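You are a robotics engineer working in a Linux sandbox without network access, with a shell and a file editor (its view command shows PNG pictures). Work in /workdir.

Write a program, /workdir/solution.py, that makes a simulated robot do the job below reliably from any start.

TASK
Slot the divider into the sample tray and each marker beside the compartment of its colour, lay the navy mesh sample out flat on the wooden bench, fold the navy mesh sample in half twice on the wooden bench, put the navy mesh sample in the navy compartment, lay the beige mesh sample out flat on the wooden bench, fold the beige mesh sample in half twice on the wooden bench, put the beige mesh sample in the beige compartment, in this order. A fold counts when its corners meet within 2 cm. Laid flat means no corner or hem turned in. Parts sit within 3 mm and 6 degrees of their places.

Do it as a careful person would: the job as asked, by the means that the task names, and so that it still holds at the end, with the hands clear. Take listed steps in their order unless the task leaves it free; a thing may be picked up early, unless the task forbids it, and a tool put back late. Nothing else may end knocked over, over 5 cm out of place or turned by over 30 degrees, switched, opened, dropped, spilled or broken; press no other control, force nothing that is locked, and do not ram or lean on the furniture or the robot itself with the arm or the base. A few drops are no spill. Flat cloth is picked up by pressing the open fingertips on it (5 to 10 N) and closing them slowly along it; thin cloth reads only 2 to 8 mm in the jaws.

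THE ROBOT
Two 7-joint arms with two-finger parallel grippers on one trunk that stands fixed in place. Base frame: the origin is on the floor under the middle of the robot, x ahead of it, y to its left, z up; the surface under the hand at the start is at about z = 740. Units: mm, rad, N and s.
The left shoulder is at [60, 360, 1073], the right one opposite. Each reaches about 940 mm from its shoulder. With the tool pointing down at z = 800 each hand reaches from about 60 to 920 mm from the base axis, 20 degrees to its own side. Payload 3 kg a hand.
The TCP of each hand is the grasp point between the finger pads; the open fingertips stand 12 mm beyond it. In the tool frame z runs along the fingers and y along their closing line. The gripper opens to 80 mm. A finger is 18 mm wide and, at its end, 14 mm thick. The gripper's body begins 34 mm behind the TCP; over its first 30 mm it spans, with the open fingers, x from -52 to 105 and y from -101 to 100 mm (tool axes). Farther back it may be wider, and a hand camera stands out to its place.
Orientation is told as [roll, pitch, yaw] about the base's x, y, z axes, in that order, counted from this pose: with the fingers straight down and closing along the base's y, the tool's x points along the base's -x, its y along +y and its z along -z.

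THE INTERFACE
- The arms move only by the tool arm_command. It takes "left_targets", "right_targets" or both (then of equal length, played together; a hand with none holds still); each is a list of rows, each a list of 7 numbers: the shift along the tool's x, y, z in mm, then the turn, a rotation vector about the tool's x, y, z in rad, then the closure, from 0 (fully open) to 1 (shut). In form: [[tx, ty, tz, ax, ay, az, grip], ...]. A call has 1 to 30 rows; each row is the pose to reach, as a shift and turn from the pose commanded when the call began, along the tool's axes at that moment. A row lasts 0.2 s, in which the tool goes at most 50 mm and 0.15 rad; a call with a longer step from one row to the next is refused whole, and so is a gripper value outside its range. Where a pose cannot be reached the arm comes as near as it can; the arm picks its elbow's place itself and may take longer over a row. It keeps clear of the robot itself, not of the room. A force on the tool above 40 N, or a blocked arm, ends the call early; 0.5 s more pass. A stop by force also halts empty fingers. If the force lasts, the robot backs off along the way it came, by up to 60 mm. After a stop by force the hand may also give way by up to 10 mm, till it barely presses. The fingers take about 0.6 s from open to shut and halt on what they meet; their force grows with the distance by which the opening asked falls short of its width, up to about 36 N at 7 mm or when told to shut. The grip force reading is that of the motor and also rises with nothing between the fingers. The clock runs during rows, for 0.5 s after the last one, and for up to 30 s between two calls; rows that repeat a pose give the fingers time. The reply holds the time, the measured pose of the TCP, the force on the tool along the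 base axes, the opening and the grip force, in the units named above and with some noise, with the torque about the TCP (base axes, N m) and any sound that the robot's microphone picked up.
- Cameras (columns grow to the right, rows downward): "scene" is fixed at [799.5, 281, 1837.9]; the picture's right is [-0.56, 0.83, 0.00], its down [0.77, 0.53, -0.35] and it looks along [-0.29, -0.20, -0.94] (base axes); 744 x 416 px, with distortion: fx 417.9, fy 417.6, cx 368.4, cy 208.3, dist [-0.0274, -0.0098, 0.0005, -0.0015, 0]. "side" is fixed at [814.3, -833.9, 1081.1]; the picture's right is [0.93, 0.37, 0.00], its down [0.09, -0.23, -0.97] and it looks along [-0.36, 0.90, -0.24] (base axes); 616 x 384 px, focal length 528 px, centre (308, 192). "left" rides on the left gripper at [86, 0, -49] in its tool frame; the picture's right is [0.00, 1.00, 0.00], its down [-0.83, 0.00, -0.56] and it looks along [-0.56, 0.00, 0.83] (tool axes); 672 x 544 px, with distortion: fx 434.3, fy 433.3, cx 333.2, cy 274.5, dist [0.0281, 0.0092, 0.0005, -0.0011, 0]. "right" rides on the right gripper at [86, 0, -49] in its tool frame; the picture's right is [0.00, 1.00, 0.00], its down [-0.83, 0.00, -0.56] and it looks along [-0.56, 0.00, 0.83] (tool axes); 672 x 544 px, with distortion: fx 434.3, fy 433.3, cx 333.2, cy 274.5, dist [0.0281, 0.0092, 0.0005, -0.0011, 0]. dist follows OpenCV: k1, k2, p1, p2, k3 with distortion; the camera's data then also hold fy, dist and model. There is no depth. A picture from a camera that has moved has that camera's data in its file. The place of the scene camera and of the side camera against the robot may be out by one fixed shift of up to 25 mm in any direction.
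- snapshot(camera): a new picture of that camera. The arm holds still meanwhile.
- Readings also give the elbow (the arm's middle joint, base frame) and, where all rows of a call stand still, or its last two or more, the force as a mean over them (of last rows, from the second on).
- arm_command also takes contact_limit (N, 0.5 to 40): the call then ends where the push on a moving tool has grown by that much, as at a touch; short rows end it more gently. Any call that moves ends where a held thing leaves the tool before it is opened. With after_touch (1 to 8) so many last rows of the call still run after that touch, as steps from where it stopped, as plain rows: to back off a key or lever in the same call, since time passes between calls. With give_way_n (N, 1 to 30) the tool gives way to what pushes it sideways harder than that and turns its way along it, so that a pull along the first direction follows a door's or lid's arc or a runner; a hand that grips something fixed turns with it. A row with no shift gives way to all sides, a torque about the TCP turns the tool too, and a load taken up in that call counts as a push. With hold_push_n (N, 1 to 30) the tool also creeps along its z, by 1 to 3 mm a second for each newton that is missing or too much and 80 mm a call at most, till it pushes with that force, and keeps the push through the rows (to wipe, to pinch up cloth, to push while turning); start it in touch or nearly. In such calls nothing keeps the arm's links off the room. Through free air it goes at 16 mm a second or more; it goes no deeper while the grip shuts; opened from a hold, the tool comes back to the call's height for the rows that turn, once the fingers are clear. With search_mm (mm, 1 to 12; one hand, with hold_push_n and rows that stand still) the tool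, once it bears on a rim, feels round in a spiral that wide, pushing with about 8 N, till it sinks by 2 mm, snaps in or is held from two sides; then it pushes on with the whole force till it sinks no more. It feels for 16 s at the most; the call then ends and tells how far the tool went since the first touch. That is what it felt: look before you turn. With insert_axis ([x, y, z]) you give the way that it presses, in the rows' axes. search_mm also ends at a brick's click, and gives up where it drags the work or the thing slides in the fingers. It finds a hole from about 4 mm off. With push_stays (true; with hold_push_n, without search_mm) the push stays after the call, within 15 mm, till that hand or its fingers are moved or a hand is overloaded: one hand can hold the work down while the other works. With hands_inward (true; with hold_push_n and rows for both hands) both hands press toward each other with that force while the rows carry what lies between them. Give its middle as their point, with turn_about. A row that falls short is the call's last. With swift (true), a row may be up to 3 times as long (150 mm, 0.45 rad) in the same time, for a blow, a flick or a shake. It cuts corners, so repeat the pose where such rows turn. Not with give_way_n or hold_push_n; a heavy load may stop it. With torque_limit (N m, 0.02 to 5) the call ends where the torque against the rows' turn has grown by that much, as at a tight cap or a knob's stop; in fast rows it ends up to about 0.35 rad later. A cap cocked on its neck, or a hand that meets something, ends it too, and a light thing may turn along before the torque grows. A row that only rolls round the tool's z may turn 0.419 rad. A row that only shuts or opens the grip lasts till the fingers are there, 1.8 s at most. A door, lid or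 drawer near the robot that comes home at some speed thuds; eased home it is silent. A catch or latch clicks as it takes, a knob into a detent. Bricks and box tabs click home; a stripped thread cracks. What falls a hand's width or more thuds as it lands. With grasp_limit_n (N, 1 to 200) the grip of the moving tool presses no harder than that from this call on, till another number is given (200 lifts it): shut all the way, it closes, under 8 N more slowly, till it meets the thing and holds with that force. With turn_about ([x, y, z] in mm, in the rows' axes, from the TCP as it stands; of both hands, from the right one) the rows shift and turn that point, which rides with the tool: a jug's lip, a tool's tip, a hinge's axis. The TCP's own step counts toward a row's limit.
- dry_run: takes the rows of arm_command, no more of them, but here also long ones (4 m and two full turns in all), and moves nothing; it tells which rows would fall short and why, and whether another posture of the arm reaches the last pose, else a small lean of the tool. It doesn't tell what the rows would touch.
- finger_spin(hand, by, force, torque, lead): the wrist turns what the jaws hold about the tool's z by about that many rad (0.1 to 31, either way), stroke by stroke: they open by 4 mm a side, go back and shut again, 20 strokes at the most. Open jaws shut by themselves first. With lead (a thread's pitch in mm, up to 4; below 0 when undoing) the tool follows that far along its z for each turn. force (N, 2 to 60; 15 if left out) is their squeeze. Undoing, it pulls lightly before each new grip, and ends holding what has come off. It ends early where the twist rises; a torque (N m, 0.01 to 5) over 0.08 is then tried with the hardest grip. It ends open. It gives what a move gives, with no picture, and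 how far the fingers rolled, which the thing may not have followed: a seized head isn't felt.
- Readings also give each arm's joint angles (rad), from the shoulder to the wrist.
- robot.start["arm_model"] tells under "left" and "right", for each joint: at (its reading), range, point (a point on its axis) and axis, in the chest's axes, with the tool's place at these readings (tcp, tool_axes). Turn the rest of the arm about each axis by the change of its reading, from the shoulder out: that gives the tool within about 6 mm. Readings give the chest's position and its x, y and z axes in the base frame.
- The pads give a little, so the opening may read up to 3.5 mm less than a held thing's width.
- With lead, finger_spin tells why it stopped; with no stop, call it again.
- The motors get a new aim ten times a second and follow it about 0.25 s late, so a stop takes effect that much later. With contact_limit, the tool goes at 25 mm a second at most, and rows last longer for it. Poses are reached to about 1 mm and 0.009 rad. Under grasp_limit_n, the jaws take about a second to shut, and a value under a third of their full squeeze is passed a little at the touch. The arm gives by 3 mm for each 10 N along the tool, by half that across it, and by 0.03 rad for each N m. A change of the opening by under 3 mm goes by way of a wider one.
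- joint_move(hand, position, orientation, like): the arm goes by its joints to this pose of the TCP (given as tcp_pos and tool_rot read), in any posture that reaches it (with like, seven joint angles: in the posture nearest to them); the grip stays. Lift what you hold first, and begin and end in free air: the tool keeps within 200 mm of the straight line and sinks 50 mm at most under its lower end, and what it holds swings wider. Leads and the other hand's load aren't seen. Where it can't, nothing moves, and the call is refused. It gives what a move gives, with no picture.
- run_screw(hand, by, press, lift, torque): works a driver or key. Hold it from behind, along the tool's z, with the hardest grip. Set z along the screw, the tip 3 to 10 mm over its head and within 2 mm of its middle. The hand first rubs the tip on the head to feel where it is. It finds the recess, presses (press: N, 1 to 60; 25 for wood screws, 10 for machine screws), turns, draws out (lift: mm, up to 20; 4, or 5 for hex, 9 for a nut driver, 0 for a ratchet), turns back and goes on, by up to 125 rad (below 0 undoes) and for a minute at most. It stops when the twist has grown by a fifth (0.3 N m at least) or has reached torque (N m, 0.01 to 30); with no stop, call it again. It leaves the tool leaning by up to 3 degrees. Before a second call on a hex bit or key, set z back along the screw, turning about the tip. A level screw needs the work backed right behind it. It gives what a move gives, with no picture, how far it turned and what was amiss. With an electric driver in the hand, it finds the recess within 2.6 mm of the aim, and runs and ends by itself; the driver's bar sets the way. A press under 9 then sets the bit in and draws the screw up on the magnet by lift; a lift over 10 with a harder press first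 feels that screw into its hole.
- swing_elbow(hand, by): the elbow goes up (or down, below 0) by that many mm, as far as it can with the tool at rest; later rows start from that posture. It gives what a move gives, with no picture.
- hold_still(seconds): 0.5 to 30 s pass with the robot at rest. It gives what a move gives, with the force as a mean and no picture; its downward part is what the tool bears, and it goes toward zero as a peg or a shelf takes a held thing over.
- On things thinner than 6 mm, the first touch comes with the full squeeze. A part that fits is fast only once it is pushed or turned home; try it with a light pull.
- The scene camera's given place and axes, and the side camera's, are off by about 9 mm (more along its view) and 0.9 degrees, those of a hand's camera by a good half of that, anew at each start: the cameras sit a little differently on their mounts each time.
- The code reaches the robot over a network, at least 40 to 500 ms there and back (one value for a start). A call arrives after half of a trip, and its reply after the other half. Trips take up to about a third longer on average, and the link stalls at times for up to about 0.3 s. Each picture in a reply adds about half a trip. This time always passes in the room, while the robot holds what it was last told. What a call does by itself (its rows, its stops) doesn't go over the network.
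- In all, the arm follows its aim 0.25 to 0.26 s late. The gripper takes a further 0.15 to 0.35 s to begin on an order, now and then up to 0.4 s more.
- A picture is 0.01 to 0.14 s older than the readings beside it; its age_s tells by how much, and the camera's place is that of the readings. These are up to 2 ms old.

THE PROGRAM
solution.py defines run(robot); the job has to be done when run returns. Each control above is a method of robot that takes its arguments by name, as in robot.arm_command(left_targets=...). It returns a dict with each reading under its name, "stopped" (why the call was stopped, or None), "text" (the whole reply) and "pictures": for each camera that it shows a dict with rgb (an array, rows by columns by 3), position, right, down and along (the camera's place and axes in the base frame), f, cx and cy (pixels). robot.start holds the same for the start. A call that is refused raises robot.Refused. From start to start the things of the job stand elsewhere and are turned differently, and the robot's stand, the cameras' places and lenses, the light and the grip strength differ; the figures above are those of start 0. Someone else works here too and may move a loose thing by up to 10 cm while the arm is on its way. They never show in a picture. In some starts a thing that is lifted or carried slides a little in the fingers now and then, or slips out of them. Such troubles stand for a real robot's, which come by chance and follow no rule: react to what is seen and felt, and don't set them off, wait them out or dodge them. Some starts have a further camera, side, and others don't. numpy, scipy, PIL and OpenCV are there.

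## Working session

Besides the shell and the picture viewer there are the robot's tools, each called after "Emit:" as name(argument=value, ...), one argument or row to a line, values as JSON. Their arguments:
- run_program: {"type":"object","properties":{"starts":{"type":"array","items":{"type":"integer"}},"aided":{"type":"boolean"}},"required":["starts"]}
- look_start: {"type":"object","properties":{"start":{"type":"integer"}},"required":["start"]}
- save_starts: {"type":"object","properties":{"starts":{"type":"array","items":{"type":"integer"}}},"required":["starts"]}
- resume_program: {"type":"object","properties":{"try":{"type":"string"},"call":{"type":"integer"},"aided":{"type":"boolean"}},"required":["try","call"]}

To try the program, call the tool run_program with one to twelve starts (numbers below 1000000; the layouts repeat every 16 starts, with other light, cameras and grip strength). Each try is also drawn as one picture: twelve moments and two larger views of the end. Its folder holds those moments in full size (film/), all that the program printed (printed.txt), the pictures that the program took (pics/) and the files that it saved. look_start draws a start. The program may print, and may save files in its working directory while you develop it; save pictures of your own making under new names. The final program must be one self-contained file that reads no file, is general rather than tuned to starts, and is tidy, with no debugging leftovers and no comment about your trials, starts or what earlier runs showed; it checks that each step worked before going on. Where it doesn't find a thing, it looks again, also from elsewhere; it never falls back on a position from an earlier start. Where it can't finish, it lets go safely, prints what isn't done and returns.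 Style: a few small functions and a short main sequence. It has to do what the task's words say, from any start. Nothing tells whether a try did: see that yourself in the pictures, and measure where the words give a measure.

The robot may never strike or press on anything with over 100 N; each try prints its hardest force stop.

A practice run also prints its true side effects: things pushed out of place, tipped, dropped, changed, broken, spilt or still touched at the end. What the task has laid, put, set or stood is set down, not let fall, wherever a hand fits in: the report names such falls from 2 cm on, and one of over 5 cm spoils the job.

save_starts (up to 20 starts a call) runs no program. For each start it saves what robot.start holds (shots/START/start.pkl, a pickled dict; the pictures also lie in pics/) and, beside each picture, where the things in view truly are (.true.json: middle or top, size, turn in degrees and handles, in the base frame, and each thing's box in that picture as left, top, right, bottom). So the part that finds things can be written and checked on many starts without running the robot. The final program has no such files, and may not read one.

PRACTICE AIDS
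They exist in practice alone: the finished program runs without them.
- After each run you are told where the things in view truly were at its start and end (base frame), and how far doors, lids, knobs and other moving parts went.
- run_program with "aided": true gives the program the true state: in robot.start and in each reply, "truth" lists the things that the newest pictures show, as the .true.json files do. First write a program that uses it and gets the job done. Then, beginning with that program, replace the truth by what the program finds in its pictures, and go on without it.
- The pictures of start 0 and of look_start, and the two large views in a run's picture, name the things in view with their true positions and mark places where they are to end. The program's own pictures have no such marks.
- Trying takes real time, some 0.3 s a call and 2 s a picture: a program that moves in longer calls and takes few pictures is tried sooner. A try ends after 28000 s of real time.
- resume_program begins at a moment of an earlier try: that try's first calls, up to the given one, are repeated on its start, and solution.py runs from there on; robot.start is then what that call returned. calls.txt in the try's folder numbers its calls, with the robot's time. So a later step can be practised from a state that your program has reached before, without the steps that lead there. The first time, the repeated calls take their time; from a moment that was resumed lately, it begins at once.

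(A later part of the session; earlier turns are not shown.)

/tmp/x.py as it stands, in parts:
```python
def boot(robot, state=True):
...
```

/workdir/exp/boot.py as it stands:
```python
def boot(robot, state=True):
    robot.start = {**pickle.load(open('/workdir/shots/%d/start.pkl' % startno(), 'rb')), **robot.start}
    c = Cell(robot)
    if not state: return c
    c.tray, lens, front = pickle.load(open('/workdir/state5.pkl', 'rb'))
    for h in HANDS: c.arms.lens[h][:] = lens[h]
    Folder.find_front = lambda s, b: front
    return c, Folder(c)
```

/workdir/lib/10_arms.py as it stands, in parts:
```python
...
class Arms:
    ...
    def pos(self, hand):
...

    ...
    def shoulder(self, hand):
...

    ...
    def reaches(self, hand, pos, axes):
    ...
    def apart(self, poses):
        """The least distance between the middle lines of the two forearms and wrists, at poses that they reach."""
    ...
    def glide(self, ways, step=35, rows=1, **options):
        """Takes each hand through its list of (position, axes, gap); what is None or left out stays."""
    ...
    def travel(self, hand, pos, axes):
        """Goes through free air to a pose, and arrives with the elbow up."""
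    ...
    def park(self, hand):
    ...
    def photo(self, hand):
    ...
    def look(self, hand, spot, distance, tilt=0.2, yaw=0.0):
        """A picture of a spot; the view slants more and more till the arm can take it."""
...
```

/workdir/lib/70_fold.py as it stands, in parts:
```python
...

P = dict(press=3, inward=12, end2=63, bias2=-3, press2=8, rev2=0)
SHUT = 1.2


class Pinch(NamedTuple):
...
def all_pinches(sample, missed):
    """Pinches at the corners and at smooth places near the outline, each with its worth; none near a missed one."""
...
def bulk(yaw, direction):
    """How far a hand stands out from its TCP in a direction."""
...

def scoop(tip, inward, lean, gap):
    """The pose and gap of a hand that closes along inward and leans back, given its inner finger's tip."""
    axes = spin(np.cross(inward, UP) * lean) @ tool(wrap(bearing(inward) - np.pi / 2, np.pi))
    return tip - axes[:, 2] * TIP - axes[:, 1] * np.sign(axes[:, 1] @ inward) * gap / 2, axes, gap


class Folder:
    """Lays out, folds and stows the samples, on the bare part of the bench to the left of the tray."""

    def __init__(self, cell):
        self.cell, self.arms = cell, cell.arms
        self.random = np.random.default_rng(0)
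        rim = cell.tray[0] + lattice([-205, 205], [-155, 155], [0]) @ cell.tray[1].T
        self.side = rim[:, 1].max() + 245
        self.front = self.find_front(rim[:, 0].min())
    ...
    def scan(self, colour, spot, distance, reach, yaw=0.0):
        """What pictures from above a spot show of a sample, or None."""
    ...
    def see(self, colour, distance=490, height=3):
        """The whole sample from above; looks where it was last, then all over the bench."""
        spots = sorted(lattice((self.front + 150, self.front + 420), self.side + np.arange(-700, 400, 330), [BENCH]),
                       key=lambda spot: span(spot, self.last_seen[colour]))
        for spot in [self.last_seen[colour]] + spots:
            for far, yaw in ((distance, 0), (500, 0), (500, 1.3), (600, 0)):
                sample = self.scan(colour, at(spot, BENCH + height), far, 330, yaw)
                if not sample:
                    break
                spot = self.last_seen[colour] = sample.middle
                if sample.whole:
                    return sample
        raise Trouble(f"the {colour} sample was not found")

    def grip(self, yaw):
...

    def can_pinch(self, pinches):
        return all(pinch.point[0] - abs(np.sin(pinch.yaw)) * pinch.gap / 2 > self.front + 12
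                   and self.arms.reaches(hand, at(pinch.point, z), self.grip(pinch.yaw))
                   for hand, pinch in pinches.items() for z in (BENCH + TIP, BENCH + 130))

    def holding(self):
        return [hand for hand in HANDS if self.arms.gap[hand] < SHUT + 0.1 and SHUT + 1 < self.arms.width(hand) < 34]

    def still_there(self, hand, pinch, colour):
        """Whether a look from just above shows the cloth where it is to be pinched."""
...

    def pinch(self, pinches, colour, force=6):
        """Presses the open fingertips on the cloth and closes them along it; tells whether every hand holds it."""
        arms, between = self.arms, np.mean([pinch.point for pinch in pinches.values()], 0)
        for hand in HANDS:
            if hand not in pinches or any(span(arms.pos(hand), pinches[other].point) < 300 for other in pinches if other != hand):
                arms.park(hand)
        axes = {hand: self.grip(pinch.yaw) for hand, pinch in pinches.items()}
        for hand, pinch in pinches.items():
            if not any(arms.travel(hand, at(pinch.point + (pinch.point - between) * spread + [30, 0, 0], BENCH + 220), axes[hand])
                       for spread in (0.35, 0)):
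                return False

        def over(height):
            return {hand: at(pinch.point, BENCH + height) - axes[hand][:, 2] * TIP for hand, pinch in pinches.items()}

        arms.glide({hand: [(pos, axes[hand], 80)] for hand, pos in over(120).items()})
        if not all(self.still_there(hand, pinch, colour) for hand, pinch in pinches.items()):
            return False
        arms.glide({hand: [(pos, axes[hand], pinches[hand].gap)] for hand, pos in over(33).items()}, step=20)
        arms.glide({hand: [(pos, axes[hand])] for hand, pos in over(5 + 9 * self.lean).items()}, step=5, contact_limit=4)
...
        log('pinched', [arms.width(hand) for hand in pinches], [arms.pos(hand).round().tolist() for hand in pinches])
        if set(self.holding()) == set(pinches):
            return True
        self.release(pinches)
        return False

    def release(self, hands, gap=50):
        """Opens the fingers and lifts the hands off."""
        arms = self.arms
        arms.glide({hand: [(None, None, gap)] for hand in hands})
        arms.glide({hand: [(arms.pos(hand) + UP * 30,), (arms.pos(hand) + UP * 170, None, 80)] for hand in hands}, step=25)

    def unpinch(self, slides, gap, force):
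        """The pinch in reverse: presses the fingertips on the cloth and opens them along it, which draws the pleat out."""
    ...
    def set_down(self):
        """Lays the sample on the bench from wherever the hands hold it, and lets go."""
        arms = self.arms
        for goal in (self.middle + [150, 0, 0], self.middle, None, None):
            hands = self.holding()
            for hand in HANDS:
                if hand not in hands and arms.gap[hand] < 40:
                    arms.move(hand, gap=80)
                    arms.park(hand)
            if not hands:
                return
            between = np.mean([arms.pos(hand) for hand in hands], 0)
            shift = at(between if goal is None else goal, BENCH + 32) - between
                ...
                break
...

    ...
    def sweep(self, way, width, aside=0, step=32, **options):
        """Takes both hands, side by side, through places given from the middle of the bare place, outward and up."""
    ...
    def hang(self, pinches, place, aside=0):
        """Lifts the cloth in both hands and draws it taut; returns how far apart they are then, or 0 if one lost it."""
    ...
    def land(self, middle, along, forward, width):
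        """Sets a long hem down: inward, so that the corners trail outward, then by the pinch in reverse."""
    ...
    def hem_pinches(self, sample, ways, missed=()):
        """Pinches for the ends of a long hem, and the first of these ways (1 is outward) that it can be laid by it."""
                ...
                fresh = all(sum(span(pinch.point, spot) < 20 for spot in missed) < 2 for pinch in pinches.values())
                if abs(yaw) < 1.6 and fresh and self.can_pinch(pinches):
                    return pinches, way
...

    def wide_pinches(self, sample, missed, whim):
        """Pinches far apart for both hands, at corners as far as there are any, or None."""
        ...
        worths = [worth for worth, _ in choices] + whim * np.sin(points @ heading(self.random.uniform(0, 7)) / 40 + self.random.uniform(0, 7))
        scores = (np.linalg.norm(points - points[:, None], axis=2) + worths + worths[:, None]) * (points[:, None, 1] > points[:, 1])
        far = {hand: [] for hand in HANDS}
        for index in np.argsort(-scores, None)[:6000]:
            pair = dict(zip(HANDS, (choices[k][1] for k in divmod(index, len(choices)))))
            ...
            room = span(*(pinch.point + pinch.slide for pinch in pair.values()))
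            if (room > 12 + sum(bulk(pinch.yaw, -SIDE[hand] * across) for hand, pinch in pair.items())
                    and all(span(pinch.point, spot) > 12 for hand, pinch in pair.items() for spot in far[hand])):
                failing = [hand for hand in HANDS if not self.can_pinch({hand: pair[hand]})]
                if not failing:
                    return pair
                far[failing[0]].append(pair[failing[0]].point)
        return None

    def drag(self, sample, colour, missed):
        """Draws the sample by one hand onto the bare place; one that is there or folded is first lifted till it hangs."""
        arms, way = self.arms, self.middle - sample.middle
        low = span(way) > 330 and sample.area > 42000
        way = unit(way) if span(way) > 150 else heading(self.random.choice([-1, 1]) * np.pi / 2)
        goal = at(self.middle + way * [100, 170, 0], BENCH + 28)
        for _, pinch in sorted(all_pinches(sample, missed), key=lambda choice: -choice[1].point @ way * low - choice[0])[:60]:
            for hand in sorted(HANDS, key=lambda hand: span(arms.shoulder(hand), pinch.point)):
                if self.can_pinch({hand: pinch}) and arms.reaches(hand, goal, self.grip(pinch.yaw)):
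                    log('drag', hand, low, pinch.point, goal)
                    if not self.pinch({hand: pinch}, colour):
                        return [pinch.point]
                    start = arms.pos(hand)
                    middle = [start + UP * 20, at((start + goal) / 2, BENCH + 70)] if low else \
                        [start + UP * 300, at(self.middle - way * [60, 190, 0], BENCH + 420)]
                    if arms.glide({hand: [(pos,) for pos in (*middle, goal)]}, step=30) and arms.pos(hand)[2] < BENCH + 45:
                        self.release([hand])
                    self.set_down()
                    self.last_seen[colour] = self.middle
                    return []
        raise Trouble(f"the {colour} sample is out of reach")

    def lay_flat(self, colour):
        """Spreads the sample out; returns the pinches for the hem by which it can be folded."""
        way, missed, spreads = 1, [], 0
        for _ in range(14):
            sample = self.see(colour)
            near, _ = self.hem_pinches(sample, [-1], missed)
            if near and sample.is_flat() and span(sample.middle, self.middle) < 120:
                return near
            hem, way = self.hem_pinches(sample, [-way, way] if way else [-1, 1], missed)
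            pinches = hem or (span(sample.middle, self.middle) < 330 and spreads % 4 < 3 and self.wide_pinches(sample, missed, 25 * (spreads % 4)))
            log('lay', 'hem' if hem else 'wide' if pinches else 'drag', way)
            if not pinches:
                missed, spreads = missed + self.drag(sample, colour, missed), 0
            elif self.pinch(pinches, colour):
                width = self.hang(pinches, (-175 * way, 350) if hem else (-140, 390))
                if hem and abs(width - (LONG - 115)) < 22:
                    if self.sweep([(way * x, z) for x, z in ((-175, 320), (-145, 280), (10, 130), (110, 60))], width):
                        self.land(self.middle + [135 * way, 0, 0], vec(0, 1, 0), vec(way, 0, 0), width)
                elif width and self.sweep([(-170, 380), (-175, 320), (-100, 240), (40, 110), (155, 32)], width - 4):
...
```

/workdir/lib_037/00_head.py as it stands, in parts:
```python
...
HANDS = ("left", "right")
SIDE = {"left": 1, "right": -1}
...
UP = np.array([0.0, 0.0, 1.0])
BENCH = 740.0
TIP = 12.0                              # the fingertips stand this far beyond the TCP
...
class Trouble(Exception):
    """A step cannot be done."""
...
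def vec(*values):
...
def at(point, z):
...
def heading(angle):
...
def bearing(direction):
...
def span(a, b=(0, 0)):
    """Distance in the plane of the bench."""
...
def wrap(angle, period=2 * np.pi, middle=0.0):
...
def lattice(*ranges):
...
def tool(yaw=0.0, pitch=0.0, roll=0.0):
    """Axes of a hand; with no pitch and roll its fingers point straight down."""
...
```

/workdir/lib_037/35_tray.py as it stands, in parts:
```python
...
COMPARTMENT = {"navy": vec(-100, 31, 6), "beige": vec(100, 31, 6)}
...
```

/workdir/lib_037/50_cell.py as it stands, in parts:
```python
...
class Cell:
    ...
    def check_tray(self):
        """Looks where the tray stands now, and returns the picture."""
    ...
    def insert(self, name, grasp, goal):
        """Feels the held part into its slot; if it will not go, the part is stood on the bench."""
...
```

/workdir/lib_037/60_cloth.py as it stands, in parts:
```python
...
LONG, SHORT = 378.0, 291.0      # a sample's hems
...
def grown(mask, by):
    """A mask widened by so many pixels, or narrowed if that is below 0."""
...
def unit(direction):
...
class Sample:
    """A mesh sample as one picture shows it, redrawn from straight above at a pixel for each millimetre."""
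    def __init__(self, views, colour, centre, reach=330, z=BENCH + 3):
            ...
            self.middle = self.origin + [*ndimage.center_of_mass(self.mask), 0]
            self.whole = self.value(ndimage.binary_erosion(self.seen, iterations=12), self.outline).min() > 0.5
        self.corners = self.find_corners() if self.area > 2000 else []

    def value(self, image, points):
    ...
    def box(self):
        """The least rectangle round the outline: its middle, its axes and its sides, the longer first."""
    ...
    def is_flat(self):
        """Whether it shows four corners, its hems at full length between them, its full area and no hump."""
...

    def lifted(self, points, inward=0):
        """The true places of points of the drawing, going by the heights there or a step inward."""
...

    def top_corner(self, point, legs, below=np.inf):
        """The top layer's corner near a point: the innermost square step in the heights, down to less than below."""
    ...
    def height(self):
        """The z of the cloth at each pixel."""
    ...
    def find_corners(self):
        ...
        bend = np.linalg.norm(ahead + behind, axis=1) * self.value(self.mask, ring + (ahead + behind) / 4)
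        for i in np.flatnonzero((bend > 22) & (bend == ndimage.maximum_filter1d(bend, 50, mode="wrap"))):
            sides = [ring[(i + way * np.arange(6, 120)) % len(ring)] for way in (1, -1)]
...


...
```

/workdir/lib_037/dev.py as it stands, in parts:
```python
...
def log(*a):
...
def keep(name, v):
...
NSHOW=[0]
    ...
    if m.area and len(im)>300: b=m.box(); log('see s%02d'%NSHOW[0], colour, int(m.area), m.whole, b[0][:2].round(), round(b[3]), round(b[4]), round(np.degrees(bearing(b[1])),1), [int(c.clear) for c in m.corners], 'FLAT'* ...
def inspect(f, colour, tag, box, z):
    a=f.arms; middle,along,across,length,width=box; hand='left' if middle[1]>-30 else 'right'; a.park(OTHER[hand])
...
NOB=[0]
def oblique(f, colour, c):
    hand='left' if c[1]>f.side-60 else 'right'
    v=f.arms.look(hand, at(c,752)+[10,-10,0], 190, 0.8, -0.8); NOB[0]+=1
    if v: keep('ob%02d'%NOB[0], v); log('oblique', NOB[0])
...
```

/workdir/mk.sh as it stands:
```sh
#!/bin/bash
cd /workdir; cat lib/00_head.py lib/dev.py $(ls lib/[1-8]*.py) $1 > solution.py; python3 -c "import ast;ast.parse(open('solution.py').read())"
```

```bash
cd /workdir && grep -l "forearm o l" runs/03*/log.txt; python3 - <<'EOF'
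p='lib/60_cloth.py'; s=open(p).read()
s=s.replace('''            self.whole = self.value(ndimage.binary_erosion(self.seen, iterations=12), self.outline).min() > 0.5
''','''            self.cut = self.value(ndimage.binary_erosion(self.seen, iterations=12), self.outline) < 0.5
            self.whole = not self.cut.any()
''')
s=s.replace('''        for i in np.flatnonzero((bend > 22) & (bend == ndimage''','''        for i in np.flatnonzero((bend > 22) & ~self.cut & (bend == ndimage''')
s=s.replace('''    def lifted(self''','''    def is_folded(self):
        """Whether it is a rectangle of half its area or less."""
        *_, length, width = self.box()
        return 0.8 * length * width < self.area < 0.6 * LONG * SHORT

    def outer_corner(self, point, legs):
        """The corner near a point that all layers together make, or None."""
        rim = (self.outline[~self.cut] - point) @ legs.T
        rim = rim[(abs(rim) < 45).all(1)]
        return at(point + np.percentile(rim, 8, axis=0) @ legs, self.origin[2]) if len(rim) > 40 else None

    def lifted(self''')
open(p,'w').write(s)

p='lib/70_fold.py'; s=open(p).read()
s=s.replace("P = dict(press=3, inward=12, end2=63, bias2=-3, press2=8, rev2=0)\n","P = dict(press=3, inward=12, gap2=48, press2=8, short2=27, bias2=1)\n")
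a=s.index("def scoop("); b=s.index("class Folder")
s=s[:a]+s[b:]
a=s.index("        for spot in [self.last_seen[colour]] + spots:"); b=s.index('''        raise Trouble(f"the {colour} sample was not found")''')
s=s[:a]+'''        for spot in [self.last_seen[colour]] + spots:
            for far, yaw in ((distance, 0), (500, 0), (500, 1.3), (600, 0)):
                sample = self.scan(colour, at(spot, BENCH + height), far, 330, yaw)
                if not sample:
                    break
                centred = far > 450 and span(spot, sample.middle) < 40
                spot = self.last_seen[colour] = sample.middle
                if sample.whole or centred:
                    return sample
'''+s[b:]
a=s.index("    def can_pinch"); b=s.index("    def holding")
s=s[:a]+'''    def can_pinch(self, pinches):
        return all(pinch.point[0] - abs(np.sin(pinch.yaw)) * pinch.gap / 2 > self.front + 12
                   and self.arms.reaches(hand, at(pinch.point, z), self.grip(pinch.yaw))
                   for hand, pinch in pinches.items() for z in (BENCH + TIP, BENCH + 130))

    def keeps_arms_apart(self, pinches):
        return self.arms.apart({hand: (at(pinch.point, BENCH + TIP), self.grip(pinch.yaw)) for hand, pinch in pinches.items()}) > 222

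'''+s[b:]
a=s.index("    def pinch(self"); b=s.index("    def release")
s=s[:a]+'''    def pinch(self, pinches, colour, force=6, layers=0):
        """Presses the open fingertips on the cloth and closes them along it.

        Tells whether every hand holds it, and by that many layers if a number is given.
        """
        arms, between = self.arms, np.mean([pinch.point for pinch in pinches.values()], 0)
        for hand in HANDS:
            if hand not in pinches or any(span(arms.pos(hand), pinches[other].point) < 300 for other in pinches if other != hand):
                arms.park(hand)
        axes = {hand: tool(pinch.yaw) if layers > 1 else self.grip(pinch.yaw) for hand, pinch in pinches.items()}
        for hand, pinch in pinches.items():
            if not any(arms.travel(hand, at(pinch.point + (pinch.point - between) * spread + [30, 0, 0], BENCH + 220), axes[hand])
                       for spread in (0.35, 0)):
                return False

        def over(height):
            return {hand: at(pinch.point, BENCH + height) - axes[hand][:, 2] * TIP for hand, pinch in pinches.items()}

        arms.glide({hand: [(pos, axes[hand], 80)] for hand, pos in over(120).items()})
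        if not all(self.still_there(hand, pinch, colour) for hand, pinch in pinches.items()):
            return False
        arms.glide({hand: [(pos, axes[hand], pinches[hand].gap)] for hand, pos in over(33).items()}, step=20)
        arms.glide({hand: [(pos, axes[hand])] for hand, pos in over(5 + 9 * self.lean).items()}, step=5, contact_limit=4)
        arms.glide({hand: [(None,)] for hand in pinches}, rows=4, hold_push_n=force)
        arms.glide({hand: [(arms.pos(hand) + pinch.slide, None, SHUT)] for hand, pinch in pinches.items()}, rows=14, hold_push_n=force)
        log('pinched', [arms.width(hand) for hand in pinches], [arms.pos(hand).round().tolist() for hand in pinches], force, layers)
        if all(READING[layers][0] < arms.width(hand) < READING[layers][1] for hand in pinches):
            return True
        self.unpinch({hand: -pinch.slide for hand, pinch in pinches.items()}, max(pinch.gap for pinch in pinches.values()), 3)
        return False

'''+s[b:]
s=s.replace("SHUT = 1.2\n","SHUT = 1.2\nREADING = {0: (2.2, 30), 1: (2.2, 7.2), 2: (7, 15), 4: (14.2, 30)}     # the jaws' opening with so many layers pinched\n")
s=s.replace("SHUT + 1 < self.arms.width(hand) < 34","self.arms.width(hand) > READING[0][0]")
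s=s.replace("for goal in (self.middle + [150, 0, 0], self.middle, None, None)","for goal in (self.middle + [80, 0, 0], self.middle, None, None)")
s=s.replace("if abs(yaw) < 1.6 and fresh and self.can_pinch(pinches):","if abs(yaw) < 1.3 and fresh and self.can_pinch(pinches) and self.keeps_arms_apart(pinches):")
s=s.replace('''        scores = (np.linalg.norm(points - points[:, None], axis=2) + worths + worths[:, None]) * (points[:, None, 1] > points[:, 1])
        far = {hand: [] for hand in HANDS}
        for index in np.argsort(-scores, None)[:6000]:''','''        lengths = np.linalg.norm(points - points[:, None], axis=2)
        scores = (lengths + worths + worths[:, None]) * (lengths > 225) * (points[:, None, 1] - points[:, 1] > 0.3 * lengths)
        far, close = {hand: [] for hand in HANDS}, []
        for index in np.argsort(-scores, None)[:min(6000, np.count_nonzero(scores))]:''')
s=s.replace('''            if (room > 12 + sum(bulk(pinch.yaw, -SIDE[hand] * across) for hand, pinch in pair.items())
                    and all(span(pinch.point, spot) > 12 for hand, pinch in pair.items() for spot in far[hand])):
                failing = [hand for hand in HANDS if not self.can_pinch({hand: pair[hand]})]
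                if not failing:
                    return pair
                far[failing[0]].append(pair[failing[0]].point)
''','''            way = pair["left"].point - pair["right"].point
            if (room > 12 + sum(bulk(pinch.yaw, -SIDE[hand] * across) for hand, pinch in pair.items())
                    and all(span(pinch.point, spot) > 12 for hand, pinch in pair.items() for spot in far[hand])
                    and all(span(way, other) > 12 for other in close)):
                failing = [hand for hand in HANDS if not self.can_pinch({hand: pair[hand]})]
                if failing:
                    far[failing[0]].append(pair[failing[0]].point)
                elif self.keeps_arms_apart(pair):
                    return pair
                else:
                    close.append(way)
''')
a=s.index("    def drag(self"); 
s=s[:a]+'''    def drag(self, sample, colour, missed):
        """Draws the sample by one hand onto the bare place; one that is there or folded is first lifted till it hangs."""
        arms, way = self.arms, self.middle - sample.middle
        low = way[1] < -200 and not sample.is_folded()
        way = unit(way) if span(way) > 150 else heading(self.random.choice([-1, 1]) * np.pi / 2)
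        goal = at(self.middle + way * [100, 170, 0], BENCH + 28)
        choices = sorted(all_pinches(sample, missed), key=lambda choice: -choice[1].point @ way * low - choice[0])
        if sample.is_folded():
            choices.insert(0, (0, Pinch(sample.middle + [*self.random.uniform(-20, 10, 2), 0], 0, 44, np.zeros(3))))
        for _, pinch in choices[:60]:
            for hand in sorted(HANDS, key=lambda hand: span(arms.shoulder(hand), pinch.point)):
                if self.can_pinch({hand: pinch}) and arms.reaches(hand, goal, self.grip(pinch.yaw)):
                    log('drag', hand, low, pinch.point, goal)
                    if not self.pinch({hand: pinch}, colour, 5):
                        return [pinch.point]
                    start = arms.pos(hand)
                    middle = [start + UP * 20, at((start + goal) / 2, BENCH + 70)] if low else \\
                        [start + UP * 380, at(self.middle - way * [60, 190, 0], BENCH + 420)]
                    if arms.glide({hand: [(pos,) for pos in (*middle, goal)]}, step=30) and arms.pos(hand)[2] < BENCH + 45:
                        self.release([hand])
                    self.set_down()
                    self.last_seen[colour] = self.middle
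                    return []
        if not missed:
            raise Trouble(f"the {colour} sample is out of reach")
        return []

    def lay_flat(self, colour):
        """Spreads the sample out; returns the pinches for the hem by which it can be folded."""
        way, missed, spreads = 1, [], 0
        for _ in range(24):
            sample = self.see(colour)
            near, _ = self.hem_pinches(sample, [-1], missed)
            if near and sample.is_flat() and span(sample.middle, self.middle) < 120:
                return near
            hem, way = self.hem_pinches(sample, [-way, way] if way else [-1, 1], missed)
            loose = span(sample.middle, self.middle) < 330 and spreads % 4 < 3 and not sample.is_folded()
            pinches = hem or (loose and self.wide_pinches(sample, missed, 25 * (spreads % 4)))
            log('lay', 'hem' if hem else 'wide' if pinches else 'drag', way)
            if not pinches:
                missed, spreads = missed + self.drag(sample, colour, missed), 0
            elif self.pinch(pinches, colour, 2.5 if hem and (sample.is_folded() or missed) else 6, 1 if hem else 0):
                width = self.hang(pinches, (-175 * way, 350) if hem else (-140, 390))
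                if hem and abs(width - (LONG - 115)) < 22:
                    if self.sweep([(way * x, z) for x, z in ((-175, 320), (-145, 280), (10, 130), (110, 60))], width):
                        self.land(self.middle + [135 * way, 0, 0], vec(0, 1, 0), vec(way, 0, 0), width)
                elif width and self.sweep([(-170, 380), (-175, 320), (-110, 240), (15, 110), (120, 32)], width - 4):
                    self.release(HANDS)
                self.set_down()
                self.last_seen[colour], missed, spreads = self.middle, [], spreads + (not hem)
            else:
                missed += [pinches[hand].point for hand in (HANDS if hem else [self.random.choice(HANDS)])]
        raise Trouble(f"the {colour} sample would not lie flat")

    # ------------------------------------------------------------ folding

    def corner_below(self, hand, colour):
        """The corner of the lower half that lies before a hand, or None."""
        spot = at(self.arms.pos(hand) + [-55, 50 * SIDE[hand], 0], BENCH + 3)
        near = Sample([self.arms.photo(hand)], colour, spot, 130)
        corners = [corner for corner in near.corners if span(corner.point, spot) < 55 and corner.legs.sum(0) @ [1, -SIDE[hand], 0] > 1.9]
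        log('below', hand, [(corner.point - spot)[:2].round().tolist() for corner in corners])
        return min(corners, key=lambda corner: corner.point[0]).point if corners else None

    def inspect(self, colour, lower, legs, layers, floor=BENCH):
        """Looks at a fold's open corner: returns its outermost place, and how far the top layer is inside the lowest.

        Where the top layer hides the others, it goes by where they were seen before. None if the corner is not neat.
        """
        near = self.scan(colour, at(lower + legs.sum(0) * 20, floor + 3.6 * layers), 230, 110)
        if not near or not grown(near.mask, -25).any():
            return None
        level = np.percentile(near.height[grown(near.mask, -25)], 20)
        top, outer = near.top_corner(lower, legs, level - 1.5 if layers == 2 else np.inf), near.outer_corner(lower, legs)
        if top is None or outer is None:
            log('inspect none', top, outer)
            return None
        top, outer = top - 3 * legs.sum(0), near.lifted(outer, 5 * legs.sum(0))
        beyond, expected = (top - outer) @ legs.T, (top - lower) @ legs.T
        hump = near.value(near.height, top + lattice(*[np.arange(6, 50, 4)] * 2) @ legs).max() - level
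        log('inspect', layers, 's%02d' % NSHOW[0], 'beyond', beyond.round(), 'exp', expected.round(), 'hump', round(hump), 'z', round(top[2] - floor), round(level - floor))
        return (outer, np.where(beyond > 3, beyond, np.minimum(beyond, expected))) if hump < 8 + 3 * layers else None

    def fold_first(self, colour, hem):
        """Hangs the flat sample by its near hem, lays the lower half out and brings the hem back over it.

        Returns the strip's open corners, the left one first, or None if they do not meet.
        """
        if not self.pinch(hem, colour):
            return None
        width = self.hang(hem, (-130, 310), 50)
        self.last_seen[colour] = self.middle + [50, 50, 0]
        if width and self.sweep([(-100, 305), (-50, 260), (75, 155), (60, 125), (25, 85)], width, 50, step=28):
            below = [self.corner_below(hand, colour) for hand in HANDS]
            if all(corner is not None for corner in below) and abs(span(*below) - LONG) < 15:
                along = unit(below[0] - below[1])
                across = np.cross(along, UP)
                self.land(np.mean(below, 0) + across * 13 + along * 3, along, -across, width)
                log('fold1', width, span(*below), *below)
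                ends = [self.inspect(colour, corner, np.array([across, -SIDE[hand] * along]), 2) for hand, corner in zip(HANDS, below)]
                return [end[0] for end in ends] if all(end and span(end[1]) < P.get('tol1', 14) for end in ends) else None
            if self.sweep([(175, 320), (145, 280), (-10, 130), (-110, 60)], width):
                self.land(self.middle - [135, 0, 0], vec(0, 1, 0), vec(-1, 0, 0), width)
        self.set_down()
        return None

    def pinch_end(self, hand, colour, corner, legs, layers):
        """Pinches all layers at the open end of a folded sample; returns the TCP's place along the corner's legs, or None."""
        for more in range(3):
            across, edge, gap, force = (68, 9, P['gap2'], P['press2']) if layers == 2 else (60, 14, 70, 9)
            across, gap = across - 8 * more, gap + 3 * more
            slide = gap / 2 - 2.2 * layers
            pinch = Pinch(at(corner + [across, edge + gap / 2] @ legs, BENCH + 3.6 * layers), wrap(bearing(legs[0]), np.pi), gap,
                          legs[1] * slide, corner + legs[0] * 30)
            if self.pinch({hand: pinch}, colour, force + more, layers):
                return vec(across, edge + gap / 2 + slide)
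        return None

    def fold_second(self, colour, left, right):
        """Lays the strip's left half over its right half; returns the open corner and its legs, or None if the corners do not meet."""
        arms, along = self.arms, unit(left - right)
        legs = np.array([np.cross(along, UP), along])
        held = self.pinch_end("left", colour, left, legs * [[1], [-1]], 2)
        if held is None:
            return None
        start, axes = arms.pos("left"), arms.axes("left")

        def way(corner, steps):
            end = at(corner + (held + [P['bias2'], P['short2']]) @ legs, start[2])
            return {"left": [(start + (end - start) * share + UP * rise, axes) for share, rise in steps]}

        def lower(tag):
            view = arms.photo("right"); keep(colour + tag, view); near = Sample([view], colour, right, 110, BENCH + 2)
            found = near.outer_corner(right, legs) if near.area else None
            log('lower', tag, None if found is None else (found - right) @ legs.T)
            return found

        self.last_seen[colour] = right + [75, 95] @ legs
        arms.look("right", right, 330, 0.6, 1.2); lower('a')
        arms.glide(way(right, ((.04, 22), (.25, 76), (.5, 135))), step=22); lower('b')
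        arms.glide(way(right, ((.62, 122), (.76, 85))), step=22)
        found = lower('c')
        right = right if found is None else found
        arms.park("right")
        if not arms.glide(way(right, ((.88, 48), (.96, 32), (1, 26))), step=18) or not self.holding():
            self.set_down()
            return None
        self.release(["left"], 78)
        end = self.inspect(colour, right, legs, 4)
        oblique(self, colour, right)
        return (end[0], legs) if end and span(end[1]) < P.get('tol2', 16) else None

    def stow(self, colour, corner, legs):
        """Takes the folded sample by its open end and lays it into its compartment; tells whether it lies there, still folded."""
        arms = self.arms
        self.cell.check_tray()
        centre, frame = self.cell.tray
        home = frame.T[:2] * np.sign(frame[0, 0])
        held = self.pinch_end("right", colour, corner, legs, 4)
        if held is None:
            return False
        start, axes = arms.pos("right"), tool(bearing(home[0]))
        corner = centre + frame @ COMPARTMENT[colour] - [78, 88] @ home
        end = at(corner + held @ home, start[2] + 6)
        self.last_seen[colour] = corner + [75, 95] @ home
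        way = [(start + legs[1] * along + UP * rise,) for along, rise in ((10, 40), (50, 140), (60, 210))]
        way += [(end + home[1] * along + UP * rise, axes) for along, rise in ((85, 210), (85, 120))]
        if not arms.glide({"right": way}, step=28) or not self.holding():
            self.set_down()
            return False
        arms.photo("right")
        arms.glide({"right": [(end + home[1] * along + UP * rise, axes) for along, rise in ((40, 62), (-6, 30), (2, 16), (0, 9))]}, step=14)
        self.unpinch({"right": -home[1] * 29}, 76, 4)
        sample = self.see(colour, 330, 20)
        inside = abs((sample.lifted(sample.outline[::10]) - centre) @ frame - COMPARTMENT[colour])[:, :2].max(0)
        end = self.inspect(colour, corner, home, 4, BENCH + 6)
        log('stowed', inside, np.percentile(sample.height[sample.mask], [20, 50, 99]) - BENCH)
        oblique(self, colour, corner)
        return bool(end) and span(np.maximum(end[1], 0)) < 18 and (inside < [100, 120]).all()
'''
open(p,'w').write(s)
p='lib/dev.py'; s=open(p).read()
a=s.index("def inspect("); b=s.index("NOB=[0]"); s=s[:a]+s[b:]
s=s.replace('''    hand='left' if c[1]>f.side-60 else 'right'
    v=f.arms.look(hand, at(c,752)+[10,-10,0], 190, 0.8, -0.8); NOB[0]+=1''','''    f.arms.park('left'); tray = c[1] < f.side - 250
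    v=f.arms.look('right', at(c,750+6*tray)+[8,8,0], 170, 0.6 if tray else 0.85, 0.9); NOB[0]+=1''')
open(p,'w').write(s)
EOF
cat > exp/g5.py <<'EOF'
@guarded
def run(robot):
    global LIMIT; LIMIT = 1500
    c, f = boot(robot); a = c.arms; colour = 'navy'; f.last_seen[colour] = f.middle + [50, 50, 0]
    left, right = vec(421, 271, 746), vec(444, -105, 746)
    stack = f.fold_second(colour, left, right); log('STACK', stack)
    if stack: log('RESULT', f.stow(colour, *stack))
EOF
cat exp/boot.py exp/g5.py > /tmp/x.py; ./mk.sh /tmp/x.py; cat fake.py | head -50; cat t5.py
```

```text
runs/031_start7/log.txt
# offline smoke test: perfect kinematics, canned pictures
import pickle, numpy as np
class Fake:
    class Refused(Exception): pass
    def __init__(s, G, n=3, width=8):
        s.G=G; s.start=pickle.load(open(f'/workdir/shots/{n}/start.pkl','rb')); s.now=dict(s.start); s.arms=G['Arms'](s); s.width=width; s.calls=0; s.bad=[]
    def put(s,h,p,A):
        s.now[h+'_tcp_pos']=list(p); s.now[h+'_tool_rot']=list(s.G['Rotation'].from_matrix(A*[-1,1,-1]).as_euler('xyz'))
        j=s.arms.posture(h,p,A)
        if j is None: s.bad.append((s.calls,h,np.round(p).tolist(),np.round(A[:,2],2).tolist()))
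        else: s.now[h+'_joint angles']=list(j)
    def out(s): s.calls+=1; s.now.update(stopped=None,text='',time=s.calls); s.arms.now=s.now; return dict(s.now)
    def arm_command(s,**k):
        s.arms.now=s.now
        for h in ('left','right'):
            rows=k.get(h+'_targets')
            if rows:
                R=np.array(rows,float); assert 1<=len(R)<=30 and np.isfinite(R).all(); import json; json.dumps(k)
                d=np.diff(np.r_[np.zeros((1,7)),R],axis=0); assert np.linalg.norm(d[:,:3],axis=1).max()<=50, d; 
                Q=[np.eye(3)]+[s.G['spin'](r[3:6]) for r in R]; assert max(np.linalg.norm(s.G['turn_of'](a.T@b)) for a,b in zip(Q,Q[1:]))<=0.15
                p,A=s.arms.pos(h),s.arms.axes(h); s.put(h,p+A@R[-1,:3],A@Q[-1]); s.now[h+'_grip_width']=max(80*(1-R[-1,6]),s.width)
        return s.out()
    def joint_move(s,hand,position,orientation,like): s.put(hand,np.array(position),s.G['tool'](*orientation[::-1])); return s.out()
    def hold_still(s,seconds): return s.out()
    def snapshot(s,camera):
        o=s.out(); p=dict(s.start['pictures'][camera]); A=s.arms.axes(camera)
        p.update(position=s.arms.pos(camera)+A@[86,0,-49],right=A[:,1],down=A@[-.83,0,-.56],along=A@[-.56,0,.83]); o['pictures']={camera:p}; return o
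exec(open('kv.py').read()); from fake import Fake
log=lambda *a:print(' ',*[np.round(x,1) if isinstance(x,(np.ndarray,float)) else x for x in a])
for tx,ty in ((553,-550),(653,-350),(553,-400)):
 for name in SIZE:
  r=Fake(globals(),3,SIZE[name][1]-.4); c=Cell(r); c.tray=(vec(tx,ty,740),np.eye(3)); c.check_tray=lambda:None
  pose=(vec(tx+150,ty+350,765),yawed(1.5)); g=seat(c.tray,name)
  plan=plan_transfer(c.arms,[x for x in grasps(name,pose[1]) if x.width==SIZE[name][1]],pose,[g,(g[0],g[1]@yawed(np.pi))],fixed_boxes(c.tray))
  c.arms.travel('right',plan[0].hand(pose)[0]+UP*60,plan[0].hand(pose)[1]); c.arms.gap['right']=0; r.now['right_grip_width']=r.width; tray_near=lambda *a:c.tray
  print(name,c.insert(name,*plan),r.bad)
```

```bash
cd /workdir && ls && wc -l lib/*.py exp/g5.py exp/boot.py
```

```text
calib.pkl
drop.pkl
exp
fake.py
first.pkl
inh.py
kv.py
last.sh
lib
lib_033
lib_037
mk.sh
mont.py
ms.py
pics
runs
sd.py
shots
sm.sh
solution.py
src
stack5.pkl
start0
state5.pkl
sv.py
t0.py
t1.py
t10.py
t11.py
t12.py
t2.py
t3.py
t4.py
t5.py
t6.py
t7.py
t8.py
t9.py
t_tray.py
v
   85 lib/00_head.py
  168 lib/10_arms.py
  103 lib/20_view.py
  105 lib/30_rigid.py
   34 lib/35_tray.py
  138 lib/36_parts.py
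   79 lib/40_grasp.py
  304 lib/50_cell.py
  194 lib/60_cloth.py
  442 lib/70_fold.py
   55 lib/dev.py
    7 exp/g5.py
    8 exp/boot.py
 1722 total
```

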